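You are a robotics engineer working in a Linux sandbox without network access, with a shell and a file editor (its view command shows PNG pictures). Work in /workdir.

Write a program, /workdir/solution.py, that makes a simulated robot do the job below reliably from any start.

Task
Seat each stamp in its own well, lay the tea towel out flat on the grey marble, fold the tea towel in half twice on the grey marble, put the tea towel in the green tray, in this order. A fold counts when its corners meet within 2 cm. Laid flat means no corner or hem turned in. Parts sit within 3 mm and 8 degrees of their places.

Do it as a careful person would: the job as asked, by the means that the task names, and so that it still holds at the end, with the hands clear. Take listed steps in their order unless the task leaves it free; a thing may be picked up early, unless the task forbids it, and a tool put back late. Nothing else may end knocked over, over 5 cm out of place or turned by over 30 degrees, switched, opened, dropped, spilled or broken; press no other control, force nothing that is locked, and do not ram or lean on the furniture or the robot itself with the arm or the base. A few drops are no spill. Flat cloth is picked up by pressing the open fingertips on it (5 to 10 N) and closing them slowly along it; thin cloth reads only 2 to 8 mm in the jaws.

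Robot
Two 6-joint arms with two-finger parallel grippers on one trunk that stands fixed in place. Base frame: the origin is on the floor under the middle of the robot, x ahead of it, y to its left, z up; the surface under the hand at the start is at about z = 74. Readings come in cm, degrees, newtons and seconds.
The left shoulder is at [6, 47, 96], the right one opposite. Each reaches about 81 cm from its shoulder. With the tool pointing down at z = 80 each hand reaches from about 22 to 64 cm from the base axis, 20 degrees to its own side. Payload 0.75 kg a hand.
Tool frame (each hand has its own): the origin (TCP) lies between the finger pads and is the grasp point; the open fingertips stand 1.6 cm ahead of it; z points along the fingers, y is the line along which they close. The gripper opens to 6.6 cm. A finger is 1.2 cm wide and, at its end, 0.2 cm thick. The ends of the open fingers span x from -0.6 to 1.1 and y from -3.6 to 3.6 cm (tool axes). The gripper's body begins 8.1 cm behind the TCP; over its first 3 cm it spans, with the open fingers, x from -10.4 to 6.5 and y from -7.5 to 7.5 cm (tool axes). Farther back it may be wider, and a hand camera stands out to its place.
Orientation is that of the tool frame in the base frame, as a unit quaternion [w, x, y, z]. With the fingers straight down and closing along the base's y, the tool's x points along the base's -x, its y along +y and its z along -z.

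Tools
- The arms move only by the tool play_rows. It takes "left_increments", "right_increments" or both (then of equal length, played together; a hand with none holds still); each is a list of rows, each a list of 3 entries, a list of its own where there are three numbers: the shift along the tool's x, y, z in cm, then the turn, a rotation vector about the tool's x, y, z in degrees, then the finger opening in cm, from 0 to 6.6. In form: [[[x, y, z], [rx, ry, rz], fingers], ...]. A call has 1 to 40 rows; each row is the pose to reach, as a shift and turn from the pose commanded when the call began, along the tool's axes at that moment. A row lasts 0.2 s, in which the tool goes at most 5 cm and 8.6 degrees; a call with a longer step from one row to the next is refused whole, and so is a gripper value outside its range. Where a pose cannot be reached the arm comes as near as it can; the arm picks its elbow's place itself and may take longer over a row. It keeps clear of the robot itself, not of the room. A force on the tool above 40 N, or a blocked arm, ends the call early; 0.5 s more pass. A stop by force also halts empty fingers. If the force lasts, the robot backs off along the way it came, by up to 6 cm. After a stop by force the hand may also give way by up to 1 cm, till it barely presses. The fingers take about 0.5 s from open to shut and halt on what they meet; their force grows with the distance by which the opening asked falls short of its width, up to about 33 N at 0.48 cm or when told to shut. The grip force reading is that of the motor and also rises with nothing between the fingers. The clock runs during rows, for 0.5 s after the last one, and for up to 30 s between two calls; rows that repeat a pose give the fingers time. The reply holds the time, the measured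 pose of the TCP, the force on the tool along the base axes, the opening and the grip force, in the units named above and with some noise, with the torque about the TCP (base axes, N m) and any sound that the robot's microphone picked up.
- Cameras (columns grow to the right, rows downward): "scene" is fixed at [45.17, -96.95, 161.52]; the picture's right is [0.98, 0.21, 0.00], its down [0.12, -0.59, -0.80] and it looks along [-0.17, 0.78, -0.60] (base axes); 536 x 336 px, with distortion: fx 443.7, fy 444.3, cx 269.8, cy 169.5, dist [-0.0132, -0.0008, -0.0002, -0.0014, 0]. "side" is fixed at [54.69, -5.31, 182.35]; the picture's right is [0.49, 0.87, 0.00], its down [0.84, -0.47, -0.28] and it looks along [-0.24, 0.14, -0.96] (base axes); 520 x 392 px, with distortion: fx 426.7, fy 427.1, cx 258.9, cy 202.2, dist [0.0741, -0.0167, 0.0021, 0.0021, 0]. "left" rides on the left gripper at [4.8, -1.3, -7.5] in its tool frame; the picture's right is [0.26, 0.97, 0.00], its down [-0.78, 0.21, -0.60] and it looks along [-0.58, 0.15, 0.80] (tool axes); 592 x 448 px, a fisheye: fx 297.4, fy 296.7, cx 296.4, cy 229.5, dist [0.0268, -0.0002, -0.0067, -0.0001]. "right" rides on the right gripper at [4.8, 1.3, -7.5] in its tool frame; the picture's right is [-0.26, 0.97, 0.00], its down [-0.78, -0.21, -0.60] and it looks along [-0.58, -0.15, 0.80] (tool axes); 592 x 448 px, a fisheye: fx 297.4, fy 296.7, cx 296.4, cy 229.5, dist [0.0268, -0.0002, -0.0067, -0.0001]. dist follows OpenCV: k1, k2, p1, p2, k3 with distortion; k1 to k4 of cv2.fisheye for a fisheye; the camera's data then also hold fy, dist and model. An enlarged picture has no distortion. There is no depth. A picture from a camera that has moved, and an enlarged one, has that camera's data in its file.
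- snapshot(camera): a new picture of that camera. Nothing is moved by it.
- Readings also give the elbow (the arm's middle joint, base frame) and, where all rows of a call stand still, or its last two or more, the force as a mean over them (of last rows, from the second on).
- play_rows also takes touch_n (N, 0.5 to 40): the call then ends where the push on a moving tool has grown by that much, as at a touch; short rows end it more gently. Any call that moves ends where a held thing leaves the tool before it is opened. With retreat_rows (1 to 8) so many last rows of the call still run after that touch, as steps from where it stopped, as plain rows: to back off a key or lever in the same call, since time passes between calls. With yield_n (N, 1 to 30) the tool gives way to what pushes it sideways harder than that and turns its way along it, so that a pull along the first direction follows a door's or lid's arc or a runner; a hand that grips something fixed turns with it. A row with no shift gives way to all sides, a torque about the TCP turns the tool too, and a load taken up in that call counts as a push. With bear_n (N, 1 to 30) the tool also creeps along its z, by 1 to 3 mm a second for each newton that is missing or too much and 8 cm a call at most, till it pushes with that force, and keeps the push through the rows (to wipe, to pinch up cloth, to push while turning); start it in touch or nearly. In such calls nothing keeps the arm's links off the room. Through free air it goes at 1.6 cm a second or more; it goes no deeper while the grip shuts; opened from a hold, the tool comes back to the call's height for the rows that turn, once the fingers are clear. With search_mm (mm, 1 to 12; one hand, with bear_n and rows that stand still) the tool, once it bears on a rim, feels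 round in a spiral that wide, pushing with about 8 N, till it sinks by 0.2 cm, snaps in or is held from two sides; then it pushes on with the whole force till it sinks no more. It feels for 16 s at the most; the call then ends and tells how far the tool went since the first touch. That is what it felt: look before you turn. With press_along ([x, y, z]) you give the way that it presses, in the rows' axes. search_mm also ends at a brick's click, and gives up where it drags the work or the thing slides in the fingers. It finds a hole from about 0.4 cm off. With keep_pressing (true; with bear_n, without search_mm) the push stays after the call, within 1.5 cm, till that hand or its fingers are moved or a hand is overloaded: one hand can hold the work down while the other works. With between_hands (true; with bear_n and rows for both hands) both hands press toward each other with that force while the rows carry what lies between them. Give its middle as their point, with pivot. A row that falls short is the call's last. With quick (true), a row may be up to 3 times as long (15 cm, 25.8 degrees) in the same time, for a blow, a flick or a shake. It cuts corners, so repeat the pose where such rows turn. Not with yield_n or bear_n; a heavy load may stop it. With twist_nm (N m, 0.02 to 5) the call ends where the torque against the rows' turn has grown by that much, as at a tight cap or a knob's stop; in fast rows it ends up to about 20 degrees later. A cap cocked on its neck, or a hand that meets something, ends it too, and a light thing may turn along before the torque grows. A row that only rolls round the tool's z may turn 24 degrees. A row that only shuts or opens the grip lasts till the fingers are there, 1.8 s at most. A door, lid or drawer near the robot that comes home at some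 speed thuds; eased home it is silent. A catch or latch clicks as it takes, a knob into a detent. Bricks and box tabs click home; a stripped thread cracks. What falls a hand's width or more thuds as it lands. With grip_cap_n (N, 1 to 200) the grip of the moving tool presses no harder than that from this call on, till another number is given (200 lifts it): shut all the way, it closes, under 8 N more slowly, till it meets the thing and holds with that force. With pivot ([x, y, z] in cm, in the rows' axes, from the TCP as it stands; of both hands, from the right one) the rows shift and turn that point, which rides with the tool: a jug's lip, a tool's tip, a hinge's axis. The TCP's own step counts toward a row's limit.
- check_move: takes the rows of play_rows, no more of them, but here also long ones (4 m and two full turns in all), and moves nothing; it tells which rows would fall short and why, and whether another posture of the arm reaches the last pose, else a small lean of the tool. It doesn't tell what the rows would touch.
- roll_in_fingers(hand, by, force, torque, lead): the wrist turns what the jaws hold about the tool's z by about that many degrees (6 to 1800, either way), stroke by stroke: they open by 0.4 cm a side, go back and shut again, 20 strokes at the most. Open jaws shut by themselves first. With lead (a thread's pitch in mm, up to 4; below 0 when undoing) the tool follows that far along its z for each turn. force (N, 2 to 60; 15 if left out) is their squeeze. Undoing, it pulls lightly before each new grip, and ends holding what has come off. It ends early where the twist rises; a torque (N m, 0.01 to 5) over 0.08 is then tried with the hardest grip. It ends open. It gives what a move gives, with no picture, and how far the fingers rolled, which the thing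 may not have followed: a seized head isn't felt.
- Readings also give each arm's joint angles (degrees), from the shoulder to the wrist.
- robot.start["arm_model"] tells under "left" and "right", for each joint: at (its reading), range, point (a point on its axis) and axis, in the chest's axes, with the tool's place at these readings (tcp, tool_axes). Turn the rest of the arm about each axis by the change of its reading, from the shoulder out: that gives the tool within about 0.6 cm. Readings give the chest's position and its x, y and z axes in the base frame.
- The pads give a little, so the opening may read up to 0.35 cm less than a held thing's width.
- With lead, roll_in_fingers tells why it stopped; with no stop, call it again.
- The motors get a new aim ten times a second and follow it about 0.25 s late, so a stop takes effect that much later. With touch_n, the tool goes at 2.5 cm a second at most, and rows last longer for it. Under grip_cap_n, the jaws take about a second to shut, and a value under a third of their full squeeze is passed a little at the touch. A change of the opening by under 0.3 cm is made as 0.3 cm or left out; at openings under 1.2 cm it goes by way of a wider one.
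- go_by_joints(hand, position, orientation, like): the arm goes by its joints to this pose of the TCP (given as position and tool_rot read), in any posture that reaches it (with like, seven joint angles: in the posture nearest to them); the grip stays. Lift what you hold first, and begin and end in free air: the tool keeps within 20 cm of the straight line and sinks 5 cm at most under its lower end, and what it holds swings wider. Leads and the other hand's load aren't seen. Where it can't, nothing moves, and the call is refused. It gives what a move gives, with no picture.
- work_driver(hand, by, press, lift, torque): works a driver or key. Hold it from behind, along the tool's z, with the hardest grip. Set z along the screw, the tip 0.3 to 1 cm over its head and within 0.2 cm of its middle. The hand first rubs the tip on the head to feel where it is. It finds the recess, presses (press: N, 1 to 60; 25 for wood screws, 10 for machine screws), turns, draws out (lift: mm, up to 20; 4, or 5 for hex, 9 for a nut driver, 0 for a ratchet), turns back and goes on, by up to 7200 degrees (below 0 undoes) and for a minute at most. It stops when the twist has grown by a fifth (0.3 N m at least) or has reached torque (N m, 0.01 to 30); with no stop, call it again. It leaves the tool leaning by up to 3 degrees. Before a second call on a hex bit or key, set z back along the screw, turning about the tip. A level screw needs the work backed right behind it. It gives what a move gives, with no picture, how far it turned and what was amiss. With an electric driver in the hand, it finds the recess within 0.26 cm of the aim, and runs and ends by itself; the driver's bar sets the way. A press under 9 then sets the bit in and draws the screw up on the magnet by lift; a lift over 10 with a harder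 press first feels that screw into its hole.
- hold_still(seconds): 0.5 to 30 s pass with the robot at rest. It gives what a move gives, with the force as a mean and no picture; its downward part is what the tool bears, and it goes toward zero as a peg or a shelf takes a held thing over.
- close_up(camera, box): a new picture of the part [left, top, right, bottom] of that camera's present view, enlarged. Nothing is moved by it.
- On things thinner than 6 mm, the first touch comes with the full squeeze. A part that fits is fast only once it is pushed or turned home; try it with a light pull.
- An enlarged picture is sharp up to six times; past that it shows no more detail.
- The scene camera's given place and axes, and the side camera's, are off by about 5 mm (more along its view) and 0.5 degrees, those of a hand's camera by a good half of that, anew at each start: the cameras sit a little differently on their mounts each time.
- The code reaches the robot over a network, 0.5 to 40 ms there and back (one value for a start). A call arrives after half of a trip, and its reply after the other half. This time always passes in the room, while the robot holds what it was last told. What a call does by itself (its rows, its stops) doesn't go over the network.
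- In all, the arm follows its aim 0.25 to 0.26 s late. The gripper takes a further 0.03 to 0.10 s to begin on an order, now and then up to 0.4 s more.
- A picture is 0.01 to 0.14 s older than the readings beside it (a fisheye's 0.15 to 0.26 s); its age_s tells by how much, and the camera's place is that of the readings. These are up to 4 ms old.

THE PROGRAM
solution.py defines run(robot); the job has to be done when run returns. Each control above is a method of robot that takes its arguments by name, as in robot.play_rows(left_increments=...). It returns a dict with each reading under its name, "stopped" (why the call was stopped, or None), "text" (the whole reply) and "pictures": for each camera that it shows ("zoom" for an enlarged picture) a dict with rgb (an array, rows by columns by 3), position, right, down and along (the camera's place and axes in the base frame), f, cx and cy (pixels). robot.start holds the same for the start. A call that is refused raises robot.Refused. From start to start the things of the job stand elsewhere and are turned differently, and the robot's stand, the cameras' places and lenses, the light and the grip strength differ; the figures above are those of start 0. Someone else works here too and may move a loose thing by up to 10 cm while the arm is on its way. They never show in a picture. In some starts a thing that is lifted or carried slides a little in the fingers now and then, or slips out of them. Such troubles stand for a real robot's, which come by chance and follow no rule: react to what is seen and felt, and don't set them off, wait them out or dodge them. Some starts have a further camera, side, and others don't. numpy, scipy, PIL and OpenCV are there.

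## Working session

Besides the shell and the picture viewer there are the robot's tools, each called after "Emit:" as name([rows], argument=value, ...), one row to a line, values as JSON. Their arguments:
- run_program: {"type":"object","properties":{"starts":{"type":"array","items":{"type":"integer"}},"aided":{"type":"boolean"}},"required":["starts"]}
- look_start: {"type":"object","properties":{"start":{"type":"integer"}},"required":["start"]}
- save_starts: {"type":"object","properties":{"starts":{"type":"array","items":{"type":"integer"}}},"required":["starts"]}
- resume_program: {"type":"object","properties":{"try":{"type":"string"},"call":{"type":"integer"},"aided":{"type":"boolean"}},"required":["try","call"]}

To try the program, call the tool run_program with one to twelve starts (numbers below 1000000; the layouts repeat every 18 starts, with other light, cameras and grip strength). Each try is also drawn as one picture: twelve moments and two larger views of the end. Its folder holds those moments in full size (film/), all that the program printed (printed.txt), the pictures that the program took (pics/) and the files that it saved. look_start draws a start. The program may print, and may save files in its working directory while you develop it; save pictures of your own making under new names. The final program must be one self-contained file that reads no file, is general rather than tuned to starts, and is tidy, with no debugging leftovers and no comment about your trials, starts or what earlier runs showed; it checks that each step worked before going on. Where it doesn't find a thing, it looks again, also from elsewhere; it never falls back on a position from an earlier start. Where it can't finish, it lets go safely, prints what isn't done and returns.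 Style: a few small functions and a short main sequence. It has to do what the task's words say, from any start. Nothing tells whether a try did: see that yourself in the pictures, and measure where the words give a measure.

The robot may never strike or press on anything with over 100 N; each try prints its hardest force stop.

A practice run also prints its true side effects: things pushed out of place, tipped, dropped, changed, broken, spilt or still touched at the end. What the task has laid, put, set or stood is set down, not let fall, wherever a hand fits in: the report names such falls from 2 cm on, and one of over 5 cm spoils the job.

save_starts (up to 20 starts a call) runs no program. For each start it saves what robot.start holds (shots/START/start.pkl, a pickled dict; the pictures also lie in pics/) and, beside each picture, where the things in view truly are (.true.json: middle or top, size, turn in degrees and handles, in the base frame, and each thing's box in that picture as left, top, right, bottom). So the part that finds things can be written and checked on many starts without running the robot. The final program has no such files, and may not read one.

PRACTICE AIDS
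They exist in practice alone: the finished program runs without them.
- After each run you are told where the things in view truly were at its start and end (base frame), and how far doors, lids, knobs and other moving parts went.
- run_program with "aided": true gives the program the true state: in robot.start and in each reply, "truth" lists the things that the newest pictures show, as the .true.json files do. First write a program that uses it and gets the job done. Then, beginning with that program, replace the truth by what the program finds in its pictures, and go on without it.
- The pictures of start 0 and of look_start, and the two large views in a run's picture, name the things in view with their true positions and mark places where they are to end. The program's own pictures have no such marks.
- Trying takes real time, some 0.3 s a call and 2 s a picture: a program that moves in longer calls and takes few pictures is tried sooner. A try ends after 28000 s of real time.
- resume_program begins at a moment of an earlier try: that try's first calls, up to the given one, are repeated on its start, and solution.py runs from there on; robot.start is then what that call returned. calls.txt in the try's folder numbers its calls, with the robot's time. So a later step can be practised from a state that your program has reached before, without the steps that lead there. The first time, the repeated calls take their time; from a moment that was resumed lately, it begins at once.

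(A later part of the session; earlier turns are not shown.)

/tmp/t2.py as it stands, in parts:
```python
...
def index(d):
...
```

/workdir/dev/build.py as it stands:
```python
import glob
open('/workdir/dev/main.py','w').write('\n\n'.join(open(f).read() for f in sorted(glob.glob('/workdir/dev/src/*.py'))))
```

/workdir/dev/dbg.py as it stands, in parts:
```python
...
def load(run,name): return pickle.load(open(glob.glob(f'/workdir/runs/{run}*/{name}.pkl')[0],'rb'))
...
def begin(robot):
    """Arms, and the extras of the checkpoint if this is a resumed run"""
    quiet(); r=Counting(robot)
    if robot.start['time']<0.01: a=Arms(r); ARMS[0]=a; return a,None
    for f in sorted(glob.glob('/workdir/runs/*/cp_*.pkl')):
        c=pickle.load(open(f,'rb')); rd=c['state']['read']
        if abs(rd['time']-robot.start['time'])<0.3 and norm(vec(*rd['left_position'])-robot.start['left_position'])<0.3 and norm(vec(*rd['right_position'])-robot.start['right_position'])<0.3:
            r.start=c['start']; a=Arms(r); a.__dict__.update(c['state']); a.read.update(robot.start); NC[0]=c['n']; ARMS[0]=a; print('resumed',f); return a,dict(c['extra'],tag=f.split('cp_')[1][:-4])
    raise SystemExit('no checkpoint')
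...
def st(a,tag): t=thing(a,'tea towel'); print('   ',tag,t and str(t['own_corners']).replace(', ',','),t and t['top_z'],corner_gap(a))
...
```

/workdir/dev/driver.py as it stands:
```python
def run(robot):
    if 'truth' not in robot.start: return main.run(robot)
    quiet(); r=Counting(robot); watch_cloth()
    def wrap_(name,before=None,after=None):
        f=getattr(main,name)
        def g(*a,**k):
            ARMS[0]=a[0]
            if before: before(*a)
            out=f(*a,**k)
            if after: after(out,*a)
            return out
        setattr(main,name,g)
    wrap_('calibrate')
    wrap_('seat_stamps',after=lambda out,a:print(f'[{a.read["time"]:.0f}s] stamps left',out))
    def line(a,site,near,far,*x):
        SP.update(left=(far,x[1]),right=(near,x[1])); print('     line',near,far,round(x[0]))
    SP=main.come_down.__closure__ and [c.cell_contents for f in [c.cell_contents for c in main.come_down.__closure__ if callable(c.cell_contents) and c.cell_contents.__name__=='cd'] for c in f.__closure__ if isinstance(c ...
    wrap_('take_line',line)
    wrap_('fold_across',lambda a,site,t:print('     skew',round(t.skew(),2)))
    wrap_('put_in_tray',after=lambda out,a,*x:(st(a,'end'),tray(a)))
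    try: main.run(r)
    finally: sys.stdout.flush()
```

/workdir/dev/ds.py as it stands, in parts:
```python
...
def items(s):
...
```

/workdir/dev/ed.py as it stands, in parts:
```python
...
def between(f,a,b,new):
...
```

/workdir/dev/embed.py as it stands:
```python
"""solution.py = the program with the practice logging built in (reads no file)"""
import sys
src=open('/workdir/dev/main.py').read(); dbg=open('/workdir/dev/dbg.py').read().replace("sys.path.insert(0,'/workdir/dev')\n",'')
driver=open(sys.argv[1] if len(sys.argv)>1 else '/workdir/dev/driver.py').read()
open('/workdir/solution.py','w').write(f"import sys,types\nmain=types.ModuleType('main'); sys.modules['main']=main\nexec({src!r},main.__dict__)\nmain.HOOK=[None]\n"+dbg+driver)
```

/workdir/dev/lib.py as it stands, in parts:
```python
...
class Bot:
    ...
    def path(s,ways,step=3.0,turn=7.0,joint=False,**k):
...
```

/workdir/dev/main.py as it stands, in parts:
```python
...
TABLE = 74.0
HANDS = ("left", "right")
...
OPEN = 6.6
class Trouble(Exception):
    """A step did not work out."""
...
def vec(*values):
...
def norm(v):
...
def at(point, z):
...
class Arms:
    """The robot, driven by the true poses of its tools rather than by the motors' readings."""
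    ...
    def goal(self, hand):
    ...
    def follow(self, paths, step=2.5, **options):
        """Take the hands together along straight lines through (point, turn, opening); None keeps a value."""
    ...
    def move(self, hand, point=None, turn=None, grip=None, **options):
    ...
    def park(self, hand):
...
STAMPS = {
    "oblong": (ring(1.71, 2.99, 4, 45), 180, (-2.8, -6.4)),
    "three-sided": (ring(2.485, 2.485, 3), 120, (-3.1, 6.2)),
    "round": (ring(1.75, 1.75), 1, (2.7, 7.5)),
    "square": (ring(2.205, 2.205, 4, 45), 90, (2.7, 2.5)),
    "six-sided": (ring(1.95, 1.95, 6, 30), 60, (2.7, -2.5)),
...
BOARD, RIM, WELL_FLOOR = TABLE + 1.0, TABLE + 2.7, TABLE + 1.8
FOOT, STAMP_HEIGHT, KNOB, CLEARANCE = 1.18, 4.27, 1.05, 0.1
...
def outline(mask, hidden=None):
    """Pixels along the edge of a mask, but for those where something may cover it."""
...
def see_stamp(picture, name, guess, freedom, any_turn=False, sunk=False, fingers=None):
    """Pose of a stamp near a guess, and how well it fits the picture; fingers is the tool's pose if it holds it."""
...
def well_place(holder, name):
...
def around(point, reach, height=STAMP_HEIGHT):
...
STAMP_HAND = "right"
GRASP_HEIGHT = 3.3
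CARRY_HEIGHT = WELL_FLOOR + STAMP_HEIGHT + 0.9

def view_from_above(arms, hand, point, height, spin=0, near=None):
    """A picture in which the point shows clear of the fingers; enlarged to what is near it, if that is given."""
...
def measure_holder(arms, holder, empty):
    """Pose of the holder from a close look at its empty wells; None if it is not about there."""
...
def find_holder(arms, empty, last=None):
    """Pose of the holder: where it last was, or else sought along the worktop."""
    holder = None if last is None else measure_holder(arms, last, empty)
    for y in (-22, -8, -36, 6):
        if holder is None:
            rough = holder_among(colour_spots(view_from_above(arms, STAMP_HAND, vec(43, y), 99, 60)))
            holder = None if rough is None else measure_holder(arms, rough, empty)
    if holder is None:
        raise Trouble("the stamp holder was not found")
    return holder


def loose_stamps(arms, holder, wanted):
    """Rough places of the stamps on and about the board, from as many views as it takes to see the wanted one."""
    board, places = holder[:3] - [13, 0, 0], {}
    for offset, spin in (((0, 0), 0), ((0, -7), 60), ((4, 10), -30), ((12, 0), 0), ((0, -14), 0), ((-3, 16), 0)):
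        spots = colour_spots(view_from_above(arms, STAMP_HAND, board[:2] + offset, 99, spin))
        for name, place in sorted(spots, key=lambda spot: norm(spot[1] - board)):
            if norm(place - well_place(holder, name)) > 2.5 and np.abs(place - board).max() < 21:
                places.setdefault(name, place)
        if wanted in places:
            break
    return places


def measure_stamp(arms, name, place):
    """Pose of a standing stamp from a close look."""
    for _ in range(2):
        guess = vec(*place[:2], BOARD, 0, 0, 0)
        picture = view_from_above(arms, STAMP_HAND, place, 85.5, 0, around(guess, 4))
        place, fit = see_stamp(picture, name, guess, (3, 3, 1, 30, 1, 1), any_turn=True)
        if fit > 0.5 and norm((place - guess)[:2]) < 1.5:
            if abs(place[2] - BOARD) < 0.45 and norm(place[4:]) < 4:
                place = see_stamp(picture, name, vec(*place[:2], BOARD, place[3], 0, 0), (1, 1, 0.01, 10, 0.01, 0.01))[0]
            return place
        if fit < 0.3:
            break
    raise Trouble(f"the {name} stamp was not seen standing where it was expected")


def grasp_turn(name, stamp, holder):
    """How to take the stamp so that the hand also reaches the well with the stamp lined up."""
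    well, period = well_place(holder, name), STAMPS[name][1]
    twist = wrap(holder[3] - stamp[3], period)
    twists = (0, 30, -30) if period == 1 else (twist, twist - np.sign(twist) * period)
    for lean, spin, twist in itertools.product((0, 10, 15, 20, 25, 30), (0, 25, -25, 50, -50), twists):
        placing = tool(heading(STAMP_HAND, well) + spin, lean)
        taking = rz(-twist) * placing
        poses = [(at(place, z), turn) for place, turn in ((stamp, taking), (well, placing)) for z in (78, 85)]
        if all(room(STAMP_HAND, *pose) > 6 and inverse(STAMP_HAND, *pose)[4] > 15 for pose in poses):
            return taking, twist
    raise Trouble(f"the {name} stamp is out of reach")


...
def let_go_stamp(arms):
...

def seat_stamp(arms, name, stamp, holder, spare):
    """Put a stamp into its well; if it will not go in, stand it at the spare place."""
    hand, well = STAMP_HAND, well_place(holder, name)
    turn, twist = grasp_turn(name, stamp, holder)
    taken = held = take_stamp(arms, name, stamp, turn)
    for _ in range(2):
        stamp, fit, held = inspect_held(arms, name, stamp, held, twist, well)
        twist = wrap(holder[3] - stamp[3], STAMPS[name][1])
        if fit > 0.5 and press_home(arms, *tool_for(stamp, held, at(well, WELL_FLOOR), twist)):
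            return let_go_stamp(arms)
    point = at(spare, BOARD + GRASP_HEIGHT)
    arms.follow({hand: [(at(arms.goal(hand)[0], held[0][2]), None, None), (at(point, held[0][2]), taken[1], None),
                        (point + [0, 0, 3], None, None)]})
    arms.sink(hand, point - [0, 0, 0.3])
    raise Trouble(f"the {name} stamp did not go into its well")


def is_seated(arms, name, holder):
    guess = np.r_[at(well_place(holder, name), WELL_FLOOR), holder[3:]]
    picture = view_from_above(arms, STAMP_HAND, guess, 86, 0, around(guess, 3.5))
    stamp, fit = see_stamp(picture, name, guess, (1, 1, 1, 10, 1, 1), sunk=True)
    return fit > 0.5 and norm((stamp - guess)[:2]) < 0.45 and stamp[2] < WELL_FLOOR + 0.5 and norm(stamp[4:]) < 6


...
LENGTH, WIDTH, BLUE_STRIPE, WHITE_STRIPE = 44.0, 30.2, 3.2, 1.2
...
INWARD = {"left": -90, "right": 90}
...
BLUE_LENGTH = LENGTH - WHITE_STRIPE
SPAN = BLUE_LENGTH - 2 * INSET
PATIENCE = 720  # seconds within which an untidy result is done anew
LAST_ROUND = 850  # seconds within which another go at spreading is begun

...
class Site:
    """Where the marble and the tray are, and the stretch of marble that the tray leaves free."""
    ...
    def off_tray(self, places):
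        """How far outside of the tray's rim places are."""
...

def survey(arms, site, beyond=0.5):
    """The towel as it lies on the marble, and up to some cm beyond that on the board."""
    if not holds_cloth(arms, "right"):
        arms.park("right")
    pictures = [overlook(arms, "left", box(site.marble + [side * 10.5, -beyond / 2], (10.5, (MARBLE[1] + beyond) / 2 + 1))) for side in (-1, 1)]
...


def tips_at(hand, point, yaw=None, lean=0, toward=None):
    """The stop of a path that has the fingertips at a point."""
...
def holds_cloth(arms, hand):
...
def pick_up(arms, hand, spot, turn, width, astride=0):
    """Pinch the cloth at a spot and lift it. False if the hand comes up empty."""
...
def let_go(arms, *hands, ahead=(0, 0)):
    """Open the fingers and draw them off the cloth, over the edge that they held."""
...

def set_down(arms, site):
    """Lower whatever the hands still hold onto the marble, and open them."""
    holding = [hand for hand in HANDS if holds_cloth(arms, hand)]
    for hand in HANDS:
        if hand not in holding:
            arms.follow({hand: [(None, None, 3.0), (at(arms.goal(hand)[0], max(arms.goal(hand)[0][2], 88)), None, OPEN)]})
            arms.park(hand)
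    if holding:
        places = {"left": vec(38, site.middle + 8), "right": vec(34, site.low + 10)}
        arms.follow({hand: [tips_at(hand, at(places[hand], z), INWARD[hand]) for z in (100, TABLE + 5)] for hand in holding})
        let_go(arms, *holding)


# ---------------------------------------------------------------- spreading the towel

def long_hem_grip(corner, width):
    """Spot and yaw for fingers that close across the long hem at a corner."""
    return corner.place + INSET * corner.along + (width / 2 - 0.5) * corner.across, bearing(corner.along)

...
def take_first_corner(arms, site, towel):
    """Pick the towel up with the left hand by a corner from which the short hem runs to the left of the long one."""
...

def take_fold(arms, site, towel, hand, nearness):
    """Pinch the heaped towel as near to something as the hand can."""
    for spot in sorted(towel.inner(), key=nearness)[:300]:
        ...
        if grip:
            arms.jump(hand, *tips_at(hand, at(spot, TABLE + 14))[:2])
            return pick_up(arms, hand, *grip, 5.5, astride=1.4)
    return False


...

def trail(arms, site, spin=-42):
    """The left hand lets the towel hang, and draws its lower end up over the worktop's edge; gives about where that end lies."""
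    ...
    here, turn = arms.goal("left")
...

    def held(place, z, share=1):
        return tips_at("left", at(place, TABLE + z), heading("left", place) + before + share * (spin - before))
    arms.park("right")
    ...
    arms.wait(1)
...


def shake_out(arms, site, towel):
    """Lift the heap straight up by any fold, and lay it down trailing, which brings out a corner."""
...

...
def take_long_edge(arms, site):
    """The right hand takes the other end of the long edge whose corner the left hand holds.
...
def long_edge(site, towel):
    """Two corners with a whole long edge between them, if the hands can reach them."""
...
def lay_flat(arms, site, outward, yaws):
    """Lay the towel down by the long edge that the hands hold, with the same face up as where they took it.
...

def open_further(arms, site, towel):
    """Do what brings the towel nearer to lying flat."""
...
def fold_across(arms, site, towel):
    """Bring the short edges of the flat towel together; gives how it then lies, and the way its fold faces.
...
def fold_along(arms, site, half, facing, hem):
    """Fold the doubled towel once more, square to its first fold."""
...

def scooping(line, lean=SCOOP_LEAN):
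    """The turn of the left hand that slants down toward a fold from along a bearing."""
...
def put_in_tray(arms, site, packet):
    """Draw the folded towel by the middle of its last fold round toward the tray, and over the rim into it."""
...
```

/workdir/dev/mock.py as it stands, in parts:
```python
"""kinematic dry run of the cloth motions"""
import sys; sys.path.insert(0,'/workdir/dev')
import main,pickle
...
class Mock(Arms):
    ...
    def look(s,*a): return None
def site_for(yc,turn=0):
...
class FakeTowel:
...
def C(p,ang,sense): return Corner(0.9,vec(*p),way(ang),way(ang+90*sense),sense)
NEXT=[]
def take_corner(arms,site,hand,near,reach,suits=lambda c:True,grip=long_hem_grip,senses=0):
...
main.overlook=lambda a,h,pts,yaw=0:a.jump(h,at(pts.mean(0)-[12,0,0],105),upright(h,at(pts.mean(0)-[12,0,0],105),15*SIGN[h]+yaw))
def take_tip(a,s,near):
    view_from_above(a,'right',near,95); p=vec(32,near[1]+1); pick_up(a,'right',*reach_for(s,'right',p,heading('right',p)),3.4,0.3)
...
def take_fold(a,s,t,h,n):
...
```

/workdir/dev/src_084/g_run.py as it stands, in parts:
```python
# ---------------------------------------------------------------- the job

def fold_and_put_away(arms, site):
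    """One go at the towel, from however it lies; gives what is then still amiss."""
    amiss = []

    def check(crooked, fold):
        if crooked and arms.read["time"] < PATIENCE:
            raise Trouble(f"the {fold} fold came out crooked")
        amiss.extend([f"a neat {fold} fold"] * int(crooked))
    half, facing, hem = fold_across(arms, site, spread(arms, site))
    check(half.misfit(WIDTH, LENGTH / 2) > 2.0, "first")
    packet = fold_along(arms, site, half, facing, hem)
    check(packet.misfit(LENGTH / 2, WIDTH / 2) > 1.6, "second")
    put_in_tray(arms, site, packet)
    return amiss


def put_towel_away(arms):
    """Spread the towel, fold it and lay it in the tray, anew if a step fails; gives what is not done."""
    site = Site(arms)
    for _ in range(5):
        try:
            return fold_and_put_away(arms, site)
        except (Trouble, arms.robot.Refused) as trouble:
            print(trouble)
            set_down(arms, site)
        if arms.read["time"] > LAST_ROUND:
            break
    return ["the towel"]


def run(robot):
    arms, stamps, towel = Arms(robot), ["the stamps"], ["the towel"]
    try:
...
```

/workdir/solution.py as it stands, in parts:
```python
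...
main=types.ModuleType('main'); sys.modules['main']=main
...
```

```bash
cd /workdir; cat > /tmp/e.py <<'EOF'
import sys; sys.path.insert(0,'/workdir/dev'); from ed import *
# stamps
sub(C,"CARRY_HEIGHT = WELL_FLOOR + STAMP_HEIGHT + 0.9","CARRY_HEIGHT = WELL_FLOOR + STAMP_HEIGHT + 1.5\nNUDGES = [(0, 0), (-0.1, 0), (0.1, 0), (0, 0.1), (0, -0.1), (0, 0)]  # shifts of the aim, one for each attempt at a stamp")
sub(C,'''    holder = None if last is None else measure_holder(arms, last, empty)
    for y''','''    holder = None if last is None else measure_holder(arms, last, empty)
    seated = [name for name in STAMPS if name not in empty]
    if holder is None and seated and all(is_seated(arms, name, last) for name in seated[:2]):
        return last
    for y''')
sub(C,"def loose_stamps(arms, holder, wanted):","def loose_stamps(arms, holder, empty, wanted):")
sub(C,'''            if norm(place - well_place(holder, name)) > 2.5 and np.abs(place - board).max() < 21:
''','''            wells = [well_place(holder, well) for well in STAMPS if well == name or well not in empty]
            if norm(place - wells).min() > 2.5 and np.abs(place - board).max() < 21:
''')
between(C,"def measure_stamp(","def grasp_turn(",'''def measure_stamp(arms, name, place):
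    """Pose of a standing stamp from a close look."""
    for spin, least in ((0, 0.8), (0, 0.8), (50, 0.55)):
        guess = vec(*place[:2], BOARD, 0, 0, 0)
        picture = view_from_above(arms, STAMP_HAND, place, 85.5, spin, around(guess, 4))
        place, fit = see_stamp(picture, name, guess, (3, 3, 1, 30, 1, 1), any_turn=True)
        if fit < 0.3 or abs(place[2] - BOARD) > 2.4:
            break
        if fit > least and norm((place - guess)[:2]) < 1.5:
            if fit < 0.8 or (abs(place[2] - BOARD) < 0.45 and norm(place[4:]) < 4):
                place = see_stamp(picture, name, vec(*place[:2], BOARD, place[3], 0, 0), (1, 1, 0.01, 10, 0.01, 0.01))[0]
            return place
    raise Trouble(f"the {name} stamp was not seen standing where it was expected")


''')
sub(C,'''def seat_stamp(arms, name, stamp, holder, spare):
    """Put a stamp into its well; if it will not go in, stand it at the spare place."""
    hand, well = STAMP_HAND, well_place(holder, name)
''','''def seat_stamp(arms, name, stamp, holder, nudge, spare):
    """Put a stamp into its well; if it will not go in, stand it at the spare place."""
    hand, well = STAMP_HAND, well_place(holder, name) + at(nudge, 0)
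''')
sub(C,'''    point = at(spare, BOARD + GRASP_HEIGHT)
    arms.follow({hand: [(at(arms.goal(hand)[0], held[0][2]), None, None), (at(point, held[0][2]), taken[1], None),
                        (point + [0, 0, 3], None, None)]})
''','''    point, high = at(spare, BOARD + GRASP_HEIGHT), held[0][2] + 2
    arms.move(hand, at(arms.goal(hand)[0], high))
    arms.follow({hand: [(at(point, high), taken[1], None), (point + [0, 0, 3], None, None)]})
''')
between(C,"def is_seated(",None,'''def is_seated(arms, name, holder, spin=0):
    guess = np.r_[at(well_place(holder, name), WELL_FLOOR), holder[3:]]
    picture = view_from_above(arms, STAMP_HAND, guess, 86, spin, around(guess, 3.5))
    stamp, fit = see_stamp(picture, name, guess, (1, 1, 1, 10, 1, 1), sunk=True)
    return fit > 0.55 and norm((stamp - guess)[:2]) < 0.45 and stamp[2] < WELL_FLOOR + 0.5 and norm(stamp[4:]) < 6


def seat_stamps(arms):
    """Seat every stamp; gives the names of those that are not."""
    todo, places, first, holder = list(STAMPS), {}, {}, None
    for nudge, name in itertools.product(NUDGES, STAMPS):
        if name not in todo:
            continue
        try:
            holder = find_holder(arms, todo, holder)
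            if name not in places:
                places = {**places, **loose_stamps(arms, holder, todo, name)}
            if name in places or not is_seated(arms, name, holder, -45):
                stamp = measure_stamp(arms, name, places.pop(name, well_place(holder, name)))
                seat_stamp(arms, name, stamp, holder, nudge, first.setdefault(name, stamp))
                if not any(is_seated(arms, name, holder, spin) for spin in (0, 45)):
                    raise Trouble(f"the {name} stamp does not sit right")
            todo.remove(name)
        except Trouble as trouble:
            print(f"{trouble}; looking again")
            let_go_stamp(arms)
    return todo
''')
# towel
sub(E,"def survey(arms, site, beyond=0.5):","def survey(arms, site, beyond=2):")
between(E,"def set_down(","# ---------------------------------------------------------------- spreading",'''def set_down(arms, site):
    """Lay whatever the hands still hold on the marble, and open them. The left hand alone draws it out, so that a corner trails."""
    holding = [hand for hand in HANDS if holds_cloth(arms, hand)]
    for hand in HANDS:
        if hand not in holding:
            arms.follow({hand: [(None, None, 3.0), (at(arms.goal(hand)[0], max(arms.goal(hand)[0][2], 88)), None, OPEN)]})
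            arms.park(hand)
    places = {"left": vec(38, site.middle + 8), "right": vec(34, site.low + 10)}
    paths = {hand: [at(places[hand], TABLE + z) for z in (26, 5)] for hand in holding}
    if holding == ["left"]:
        start, end = vec(site.edge + 8, max(site.low + 6, -9)), vec(site.edge + 34, site.middle + 11)
        paths["left"] = [at(start, TABLE + 28), at(start, TABLE + 13), at((start + end) / 2, TABLE + 7), at(end, TABLE + 3.5)]
    if holding:
        arms.follow({hand: [tips_at(hand, point, INWARD[hand]) for point in path] for hand, path in paths.items()})
        let_go(arms, *holding)


''')
sub(E,'''def take_fold(arms, site, towel, hand, nearness):
    """Pinch the heaped towel as near to something as the hand can."""''','''def take_fold(arms, site, towel, hand, nearness, width=5.5, astride=1.4):
    """Pinch the towel as near to something as the hand can."""''')
sub(E,"return pick_up(arms, hand, *grip, 5.5, astride=1.4)","return pick_up(arms, hand, *grip, width, astride)")
sub(E,"def trail(arms, site, spin=-42):","def trail(arms, site):")
sub(E,"before + share * (spin - before))","(1 - share) * before - share * 42)")
between(E,"def shake_out(","def take_tip(","")
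between(E,"def open_further(",None,'''def open_from_corner(arms, site):
    """Open the towel that the left hand holds at or near a corner."""
    if take_long_edge(arms, site):
        lay_flat(arms, site, False, {"left": -10, "right": 90})


def open_further(arms, site, towel):
    """Do what brings the towel nearer to lying flat."""
    edge = long_edge(site, towel)
    if edge:
        if not all(take_corner(arms, site, hand, corner.place, 4, lambda seen: seen.sense == corner.sense) for hand, corner in edge.items()):
            raise Trouble("the corners of the towel were not caught")
        lay_flat(arms, site, edge["right"].sense > 0, INWARD)
    elif take_first_corner(arms, site, towel) or take_fold(arms, site, towel, "left", lambda spot: -site.off_tray(spot)):
        open_from_corner(arms, site)
    else:
        raise Trouble("the towel could not be picked up")


def spread(arms, site):
    """Lay the towel out flat; gives how it then lies."""
    on_tray = True
    while True:
        towel = survey(arms, site)
        if towel.misfit(BLUE_LENGTH, WIDTH) < (1.1 if arms.read["time"] < PATIENCE else 2.5):
            return towel
        if arms.read["time"] > LAST_ROUND:
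            raise Trouble("the towel could not be laid flat")
        try:
            on_tray = on_tray and site.off_tray(towel.places).min() < -0.5
            (pull_off_tray if on_tray else open_further)(arms, site, towel)
        except Trouble as trouble:
            print(f"{trouble}; starting anew")
            set_down(arms, site)
''')
sub(F,"def scooping(",'''def unfold(arms, site, folded, facing):
    """Take the folded towel up by its top layer, at the near corner of its hems, and open it from there."""
    corner = folded.outline[(folded.outline @ [1, 1 if facing == 0 else -1]).argmin()]
    if (take_corner(arms, site, "left", corner, 4, lambda seen: seen.sense > 0, short_hem_grip, [1])
            or take_fold(arms, site, folded, "left", lambda spot: norm(spot - corner), 3.4, 0.3)):
        open_from_corner(arms, site)


def scooping(''')
between(G,"def fold_and_put_away(","def run(",'''def fold_and_put_away(arms, site):
    """One go at the towel, from however it lies; gives what is then still amiss."""
    amiss = []

    def check(folded, size, fold):
        misfit = folded.misfit(*size)
        if misfit > NEAT[fold] and arms.read["time"] < PATIENCE:
            unfold(arms, site, folded, facing)
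            raise Trouble(f"the {fold} fold came out crooked")
        amiss.extend([f"a neat {fold} fold"] * int(misfit > NEAT[fold]))
    half, facing, hem = fold_across(arms, site, spread(arms, site))
    check(half, (WIDTH, LENGTH / 2), "first")
    packet = fold_along(arms, site, half, facing, hem)
    check(packet, (LENGTH / 2, WIDTH / 2), "second")
    put_in_tray(arms, site, packet)
    return amiss


def put_towel_away(arms):
    """Spread the towel, fold it and lay it in the tray, anew if a step fails; gives what is not done."""
    site = Site(arms)
    while True:
        try:
            return fold_and_put_away(arms, site)
        except (Trouble, ValueError, arms.robot.Refused) as trouble:
            print(f"{trouble}; starting anew")
            set_down(arms, site)
        if arms.read["time"] > LAST_ROUND:
            return ["the towel"]


''')
sub(G,"# ---------------------------------------------------------------- the job\n","# ---------------------------------------------------------------- the job\n\nNEAT = {\"first\": 1.4, \"second\": 1.27}  # by how much a well folded towel may differ from a rectangle of its size\n\n")
sub(E,"PATIENCE = 720","PATIENCE = 1000"); sub(E,"LAST_ROUND = 850","LAST_ROUND = 1300")
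EOF
python3 /tmp/e.py; python3 dev/build.py; cat dev/src/g_run.py | head -8; sed -n 141,178p dev/dbg.py; cat dev/mock.py | head -70
```

```text
# ---------------------------------------------------------------- the job

NEAT = {"first": 1.4, "second": 1.27}  # by how much a well folded towel may differ from a rectangle of its size


def fold_and_put_away(arms, site):
    """One go at the towel, from however it lies; gives what is then still amiss."""
    amiss = []
def watch_cloth():
    """log the towel steps with the truth"""
    def after(name,f):
        g0=getattr(main,name)
        def g(*a,**k):
            A=a[0]
            try: r=g0(*a,**k)
            except Trouble as e: print(f'[{A.read["time"]:.0f}s] {name} raised',e); raise
            print(f'[{A.read["time"]:.0f}s/{time.time()-T0:.0f}] {name}',*[x for x in a if isinstance(x,str)],end=' '); f(A,a,r); return r
        setattr(main,name,g)
    def tw(A):
        t=thing(A,'tea towel'); return 'unseen' if t is None else f"{t['own_corners']} {t['lies_open']} top {t['top_z']}".replace(', ',',')
    SPOT={}
    def cd(A,a,r): SPOT[a[1]]=(a[2],a[4]); print('spot',a[2].round(1),'yaw',round(yaw_of(a[3])),'z miss',round(tips_of(A.pose(a[1]))[2]-74,1))
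    after('come_down',cd)
    def hook(tag,ends=None):
        A=ARMS[0]
        if tag=='middle': return print('     own view moves the middle by',ends)
        if ends: SPOT.update({h:(ends[h],A.grip[h]) for h in ends})
        if tag in('hover','pressed'): print('    ',tag,*[f'{h} {(tips_of(A.pose(h))-at(SPOT[h][0],74)).round(2)} roll {np.degrees(A.pose(h)[1].apply([0,1,0])[2]):.1f}' for h in HANDS if h in SPOT and A.grip[h]>0 and A.pose(h)[0][2]<78],end=' ')
        st(A,tag)
        if tag=='pulled': tray(A)
    main.HOOK[0]=hook
    def pin(A,a,r):
        for i,h in enumerate(a[1]):
            p,R=A.pose(h); tip=p+R.apply(TIPS); c=corners(A)
            print(('[%ds/0] pinch '%A.read['time'] if i else '')+h,'spot',SPOT[h][0].round(1),'miss',(tip-at(SPOT[h][0],74)).round(1),'lean',round(np.degrees(np.arccos(-R.apply([0,0,1])[2]))),'w',SPOT[h][1],'gap',A.gap(h),'roll',round(np.degrees(R.apply([0,1,0])[2]),2),'' if c is None else f'nearest c{norm(c-tip).argmin()} {norm(c-tip).min():.1f}',str(c.tolist()).replace(', ',',') if c is not None and i else '')
    after('pinch',pin)
    after('lift',lambda A,a,r:print(r,[A.gap(h) for h in a[1]],tw(A)))
    after('stretch',lambda A,a,r:print(round(r,1),[A.gap(h) for h in HANDS],tw(A)))
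    after('trail',lambda A,a,r:print(tw(A)))
    after('carry_edge',lambda A,a,r:print(tw(A)))
    after('take_long_edge',lambda A,a,r:print(r))
    after('tug',lambda A,a,r:print(a[3],tw(A)))
    after('pull_off_tray',lambda A,a,r:print(r,tw(A)))
    after('let_go',lambda A,a,r:print(tw(A)))
    after('take_corner',lambda A,a,r:print(r and (round(r.score,2),r.sense,round(bearing(r.along)))))
    after('find_tray',lambda A,a,r:print(r,(thing(A,'green tray') or {}).get('centre'),(thing(A,'green tray') or {}).get('yaw')))
"""kinematic dry run of the cloth motions"""
import sys; sys.path.insert(0,'/workdir/dev')
import main,pickle
from main import *
np.set_printoptions(precision=1,suppress=True,linewidth=200)
def keepout(h,p):
    z=p[2]
    need=np.interp(z,[76,80,83,86],[25.3,24.2,22.6,12])
    if h=='left' and p[1]>=36: need=max(need,np.interp(z,[80,86,89,95],[27,22,20,12]))
    return need-p[0]
class Mock(Arms):
    def __init__(s):
        s.grip={h:OPEN for h in HANDS}; s.aim={}; s.sent={}; s.error={h:np.zeros(12) for h in HANDS}; s.sense={h:np.zeros(6) for h in HANDS}; s.read={}; s.moving=False; s.rows=0
        for h in HANDS: p=vec(26,-58*SIGN[h],104); s.aim[h]=s.sent[h]=inverse(h,p,upright(h,p))
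    def joints(s,h): return s.aim[h]
    def motor_pose(s,h): return forward(h,s.sent[h])
    def gap(s,h): return max(s.grip[h],0.3)
    def command(s,h,q,b): return q
    def forget_aim(s,h): pass
    def recover_aim(s,h): pass
    def wait(s,*a): pass
    def check(s,rows):
        who=[f.f_code.co_name for f in (sys._getframe(k) for k in range(2,6) if k<len(__import__('inspect').stack())) if f.f_code.co_name not in('follow','carry','move','shift','<module>','<genexpr>')][:2]
        for h,R in rows.items():
            Q=np.vstack([s.sent[h],np.array(R)[:,:6]]); rm=np.minimum(Q-LIMITS[:,0],LIMITS[:,1]-Q); P=[forward(h,q) for q in Q]
            k,j=np.unravel_index(rm.argmin(),rm.shape)
            if rm.min()<2: print('   LIMIT',who,h,'joint',j+1,round(rm.min(),1),P[k][0])
            ko=[keepout(h,p) for p,_ in P]
            if max(ko)>0: print('   KEEPOUT',who,h,round(max(ko),1),P[np.argmax(ko)][0])
            if len(R)>1 and np.abs(np.diff(Q,axis=0)).max()>40: k=np.abs(np.diff(Q,axis=0)).max(1).argmax(); print('   FLIP',who,h,Q[k],Q[k+1],P[k][0])
            o=OTHER[h]; PO=[forward(o,q) for q in np.array(rows[o])[:,:6]] if o in rows else [forward(o,s.sent[o])]*len(R)
            d=min(norm((p-R_.apply([0,0,10]))-(po-Ro.apply([0,0,10]))) for (p,R_),(po,Ro) in zip(P[1:],PO))
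            if d<19 and h=='left': print('   NEAR',who,round(d,1))
            lean=max(np.degrees(np.arccos(min(1,-R_.apply([0,0,1])[2]))) for _,R_ in P)
            if lean>78: print('   lean',who,h,round(lean))
    def send(s,rows,**k):
        s.check(rows); s.rows+=max(map(len,rows.values()))
        for h in rows: s.sent[h],s.grip[h]=rows[h][-1][:6],rows[h][-1][6]
        return True
    def jump(s,h,p,R):
        q=inverse(h,p,R); s.sent[h]=q; s.check({h:[np.r_[q,0]]}); s.aim[h]=q; return True
    def look(s,*a): return None
def site_for(yc,turn=0):
    s=Site.__new__(Site); s.marble=vec(41,yc); s.tray=vec(40,yc+32.5); s.tray_turn=turn; s.edge=20; s.low=yc-25; s.middle=yc-1.7; return s
class FakeTowel:
    def __init__(s,mid,size,ang=0,cs=()): s.mid,s.size,s.ang,s.cs=mid,vec(*size),ang,cs; s.places=s.outline=box(mid,s.size/2)[:,:2]
    def corners(s): return list(s.cs)
    def inner(s): return s.places
    def frame(s,f=90): return s.mid,s.size,way(f),way(f-90)
    def white_hem(s,c): return 1
    def hem_end(s): return 1
    def skew(s): return 0.3
    def white_stripe(s,p,a): return p
    def stripe_way(s,p,r,w=0): return unit(r)
    def end_of(s,p,o): return p+o*(np.max((s.places-p)@o))
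    def quadrilateral(s,f=90):
        a,c=way(f)*s.size.max()/2,way(f-90)*s.size.min()/2; return np.array([s.mid+a+c,s.mid-a+c,s.mid-a-c,s.mid+a-c])
def C(p,ang,sense): return Corner(0.9,vec(*p),way(ang),way(ang+90*sense),sense)
NEXT=[]
def take_corner(arms,site,hand,near,reach,suits=lambda c:True,grip=long_hem_grip,senses=0):
    c=NEXT.pop(0)
    if c is None: view_from_above(arms,hand,near,89+reach/2); return None
    view_from_above(arms,hand,near,89+reach/2); g=reach_for(site,hand,*grip(c,3.4))
    if not g or not suits(c): print('   NOGRIP',hand,c.place,bool(g),near); NEXT.insert(0,c); return None
    pick_up(arms,hand,*g,3.4); return c
main.take_corner=take_corner
main.overlook=lambda a,h,pts,yaw=0:a.jump(h,at(pts.mean(0)-[12,0,0],105),upright(h,at(pts.mean(0)-[12,0,0],105),15*SIGN[h]+yaw))
def take_tip(a,s,near):
    view_from_above(a,'right',near,95); p=vec(32,near[1]+1); pick_up(a,'right',*reach_for(s,'right',p,heading('right',p)),3.4,0.3)
main.take_tip=take_tip
```

```bash
cd /workdir; cat > /tmp/e.py <<'EOF'
import sys; sys.path.insert(0,'/workdir/dev'); from ed import *
sub(C,"NUDGES = [(0, 0), (-0.1, 0), (0.1, 0), (0, 0.1), (0, -0.1), (0, 0)]","NUDGES = [(0, 0), (0, 0), (-0.1, 0), (0.1, 0), (0, 0.1), (0, -0.1)]")
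sub(C,"    for nudge, name in itertools.product(NUDGES, STAMPS):\n","    nudges = {name: iter(NUDGES) for name in STAMPS}\n    for name in list(STAMPS) * len(NUDGES):\n")
sub(C,"holder, nudge, first.setdefault","holder, next(nudges[name]), first.setdefault")
EOF
python3 /tmp/e.py; python3 dev/build.py; sed -n '71,$p' dev/mock.py | head -8; cat > /tmp/m.py <<'EOF'
src=open('/workdir/dev/mock.py').read(); exec(src[:src.index('main.take_tip=take_tip')+len('main.take_tip=take_tip')])
for yc in (5,15,25):
    site=site_for(yc); lane=max(site.low+17.5,3)
    for what,T,facing in (('half',FakeTowel(vec(37.5,lane),(21,31)),0),('packet',FakeTowel(vec(33,min(yc-3,13)),(16,22)),0)):
        print(yc,what); a=Mock(); T.places=T.outline=np.array([T.mid+vec(i,j)*T.size/2 for i in np.linspace(-.85,.85,15) for j in np.linspace(-.85,.85,15)])
        NEXT[:]=[C(T.mid-T.size/2,0,1) if what=='half' else None]
        main.take_long_edge=lambda a,s:(trail(a,s),set_down(a,s),False)[2]
        main.holds_cloth=lambda a,h:a.grip[h]==0
        unfold(a,site,T,facing); print('  rows',a.rows)
EOF
python3 -W ignore /tmp/m.py
```

```text
def take_fold(a,s,t,h,n):
    p=vec(38,s.marble[1]+18) if h=='left' else vec(38,7); g=reach_for(s,h,p,heading(h,p))
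    a.jump(h,*tips_at(h,at(p,88))[:2]); return pick_up(a,h,*g,5.5,1.4)
main.take_fold=take_fold
if __name__=='__main__':
  for yc in (15,25,5):
    print("yc",yc); a=Mock(); s=site_for(yc); low=s.low; lane=np.clip(low+3,-8,-2)
    A=C((40.5,yc-9-3*(yc==5)),35,1); B=C((31,low+13),58,-1)
5 half
  rows 173
5 packet
  rows 132
15 half
  rows 172
15 packet
  rows 137
25 half
  rows 172
25 packet
  rows 134
```

```bash
cd /workdir; python3 - <<'EOF'
import json,glob
M={}
for s,m in {130:'first',132:'first',137:'first',217:'first',122:'first',131:'second',133:'second',138:'second',233:'second',224:'second',150:'stamps',230:'stamps'}.items():
    f=sorted(glob.glob(f'runs/08*_start{s}/pics/000_left.json'))[-1]; M[tuple(json.load(open(f))['position'])]=m
d=open('dev/driver.py').read()
d=d.replace("    try: main.run(r)\n",f'''    M={M!r}
    mode=M[min(M,key=lambda k:norm(np.array(k)-robot.start['pictures']['left']['position']))]; print('mode',mode)
    if mode!='stamps':
        main.seat_stamps=lambda a:[]
        keep_=dict(main.NEAT); main.NEAT.update(first=9); main.NEAT[mode]=0
        wrap_('unfold',lambda *a:main.NEAT.update(keep_))
    wrap_('set_down',after=lambda out,a,*x:st(a,'set_down'))
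    class Stop(BaseException): pass
    call=Arms.call
    def capped(s,c,**k):
        if s.read['time']>780: raise Stop()
        return call(s,c,**k)
    Arms.call=capped
    try: main.run(r)
    except Stop: print('time cap')
''')
open('dev/driver85.py','w').write(d); print(len(M))
EOF
python3 dev/embed.py dev/driver85.py; python3 -c "
import sys; sys.path.insert(0,'/workdir'); import solution; print('ok')"; sed -n 9,14p dev/dbg.py; sed -n 22,23p dev/dbg.py
```

```text
12
ok
def call(self,control,**k):
    r=_call(self,control,**k)
    extra=[l for l in r['text'].split('\n') if l and not l.startswith(('time','left_','right_','chest','left joints','right joints','stops so'))]
    if extra: print('   note:',r['time'],control,extra)
    return r
Arms.call=call
def quiet():
    sys.stdout=open('log.txt','w',buffering=1)
```

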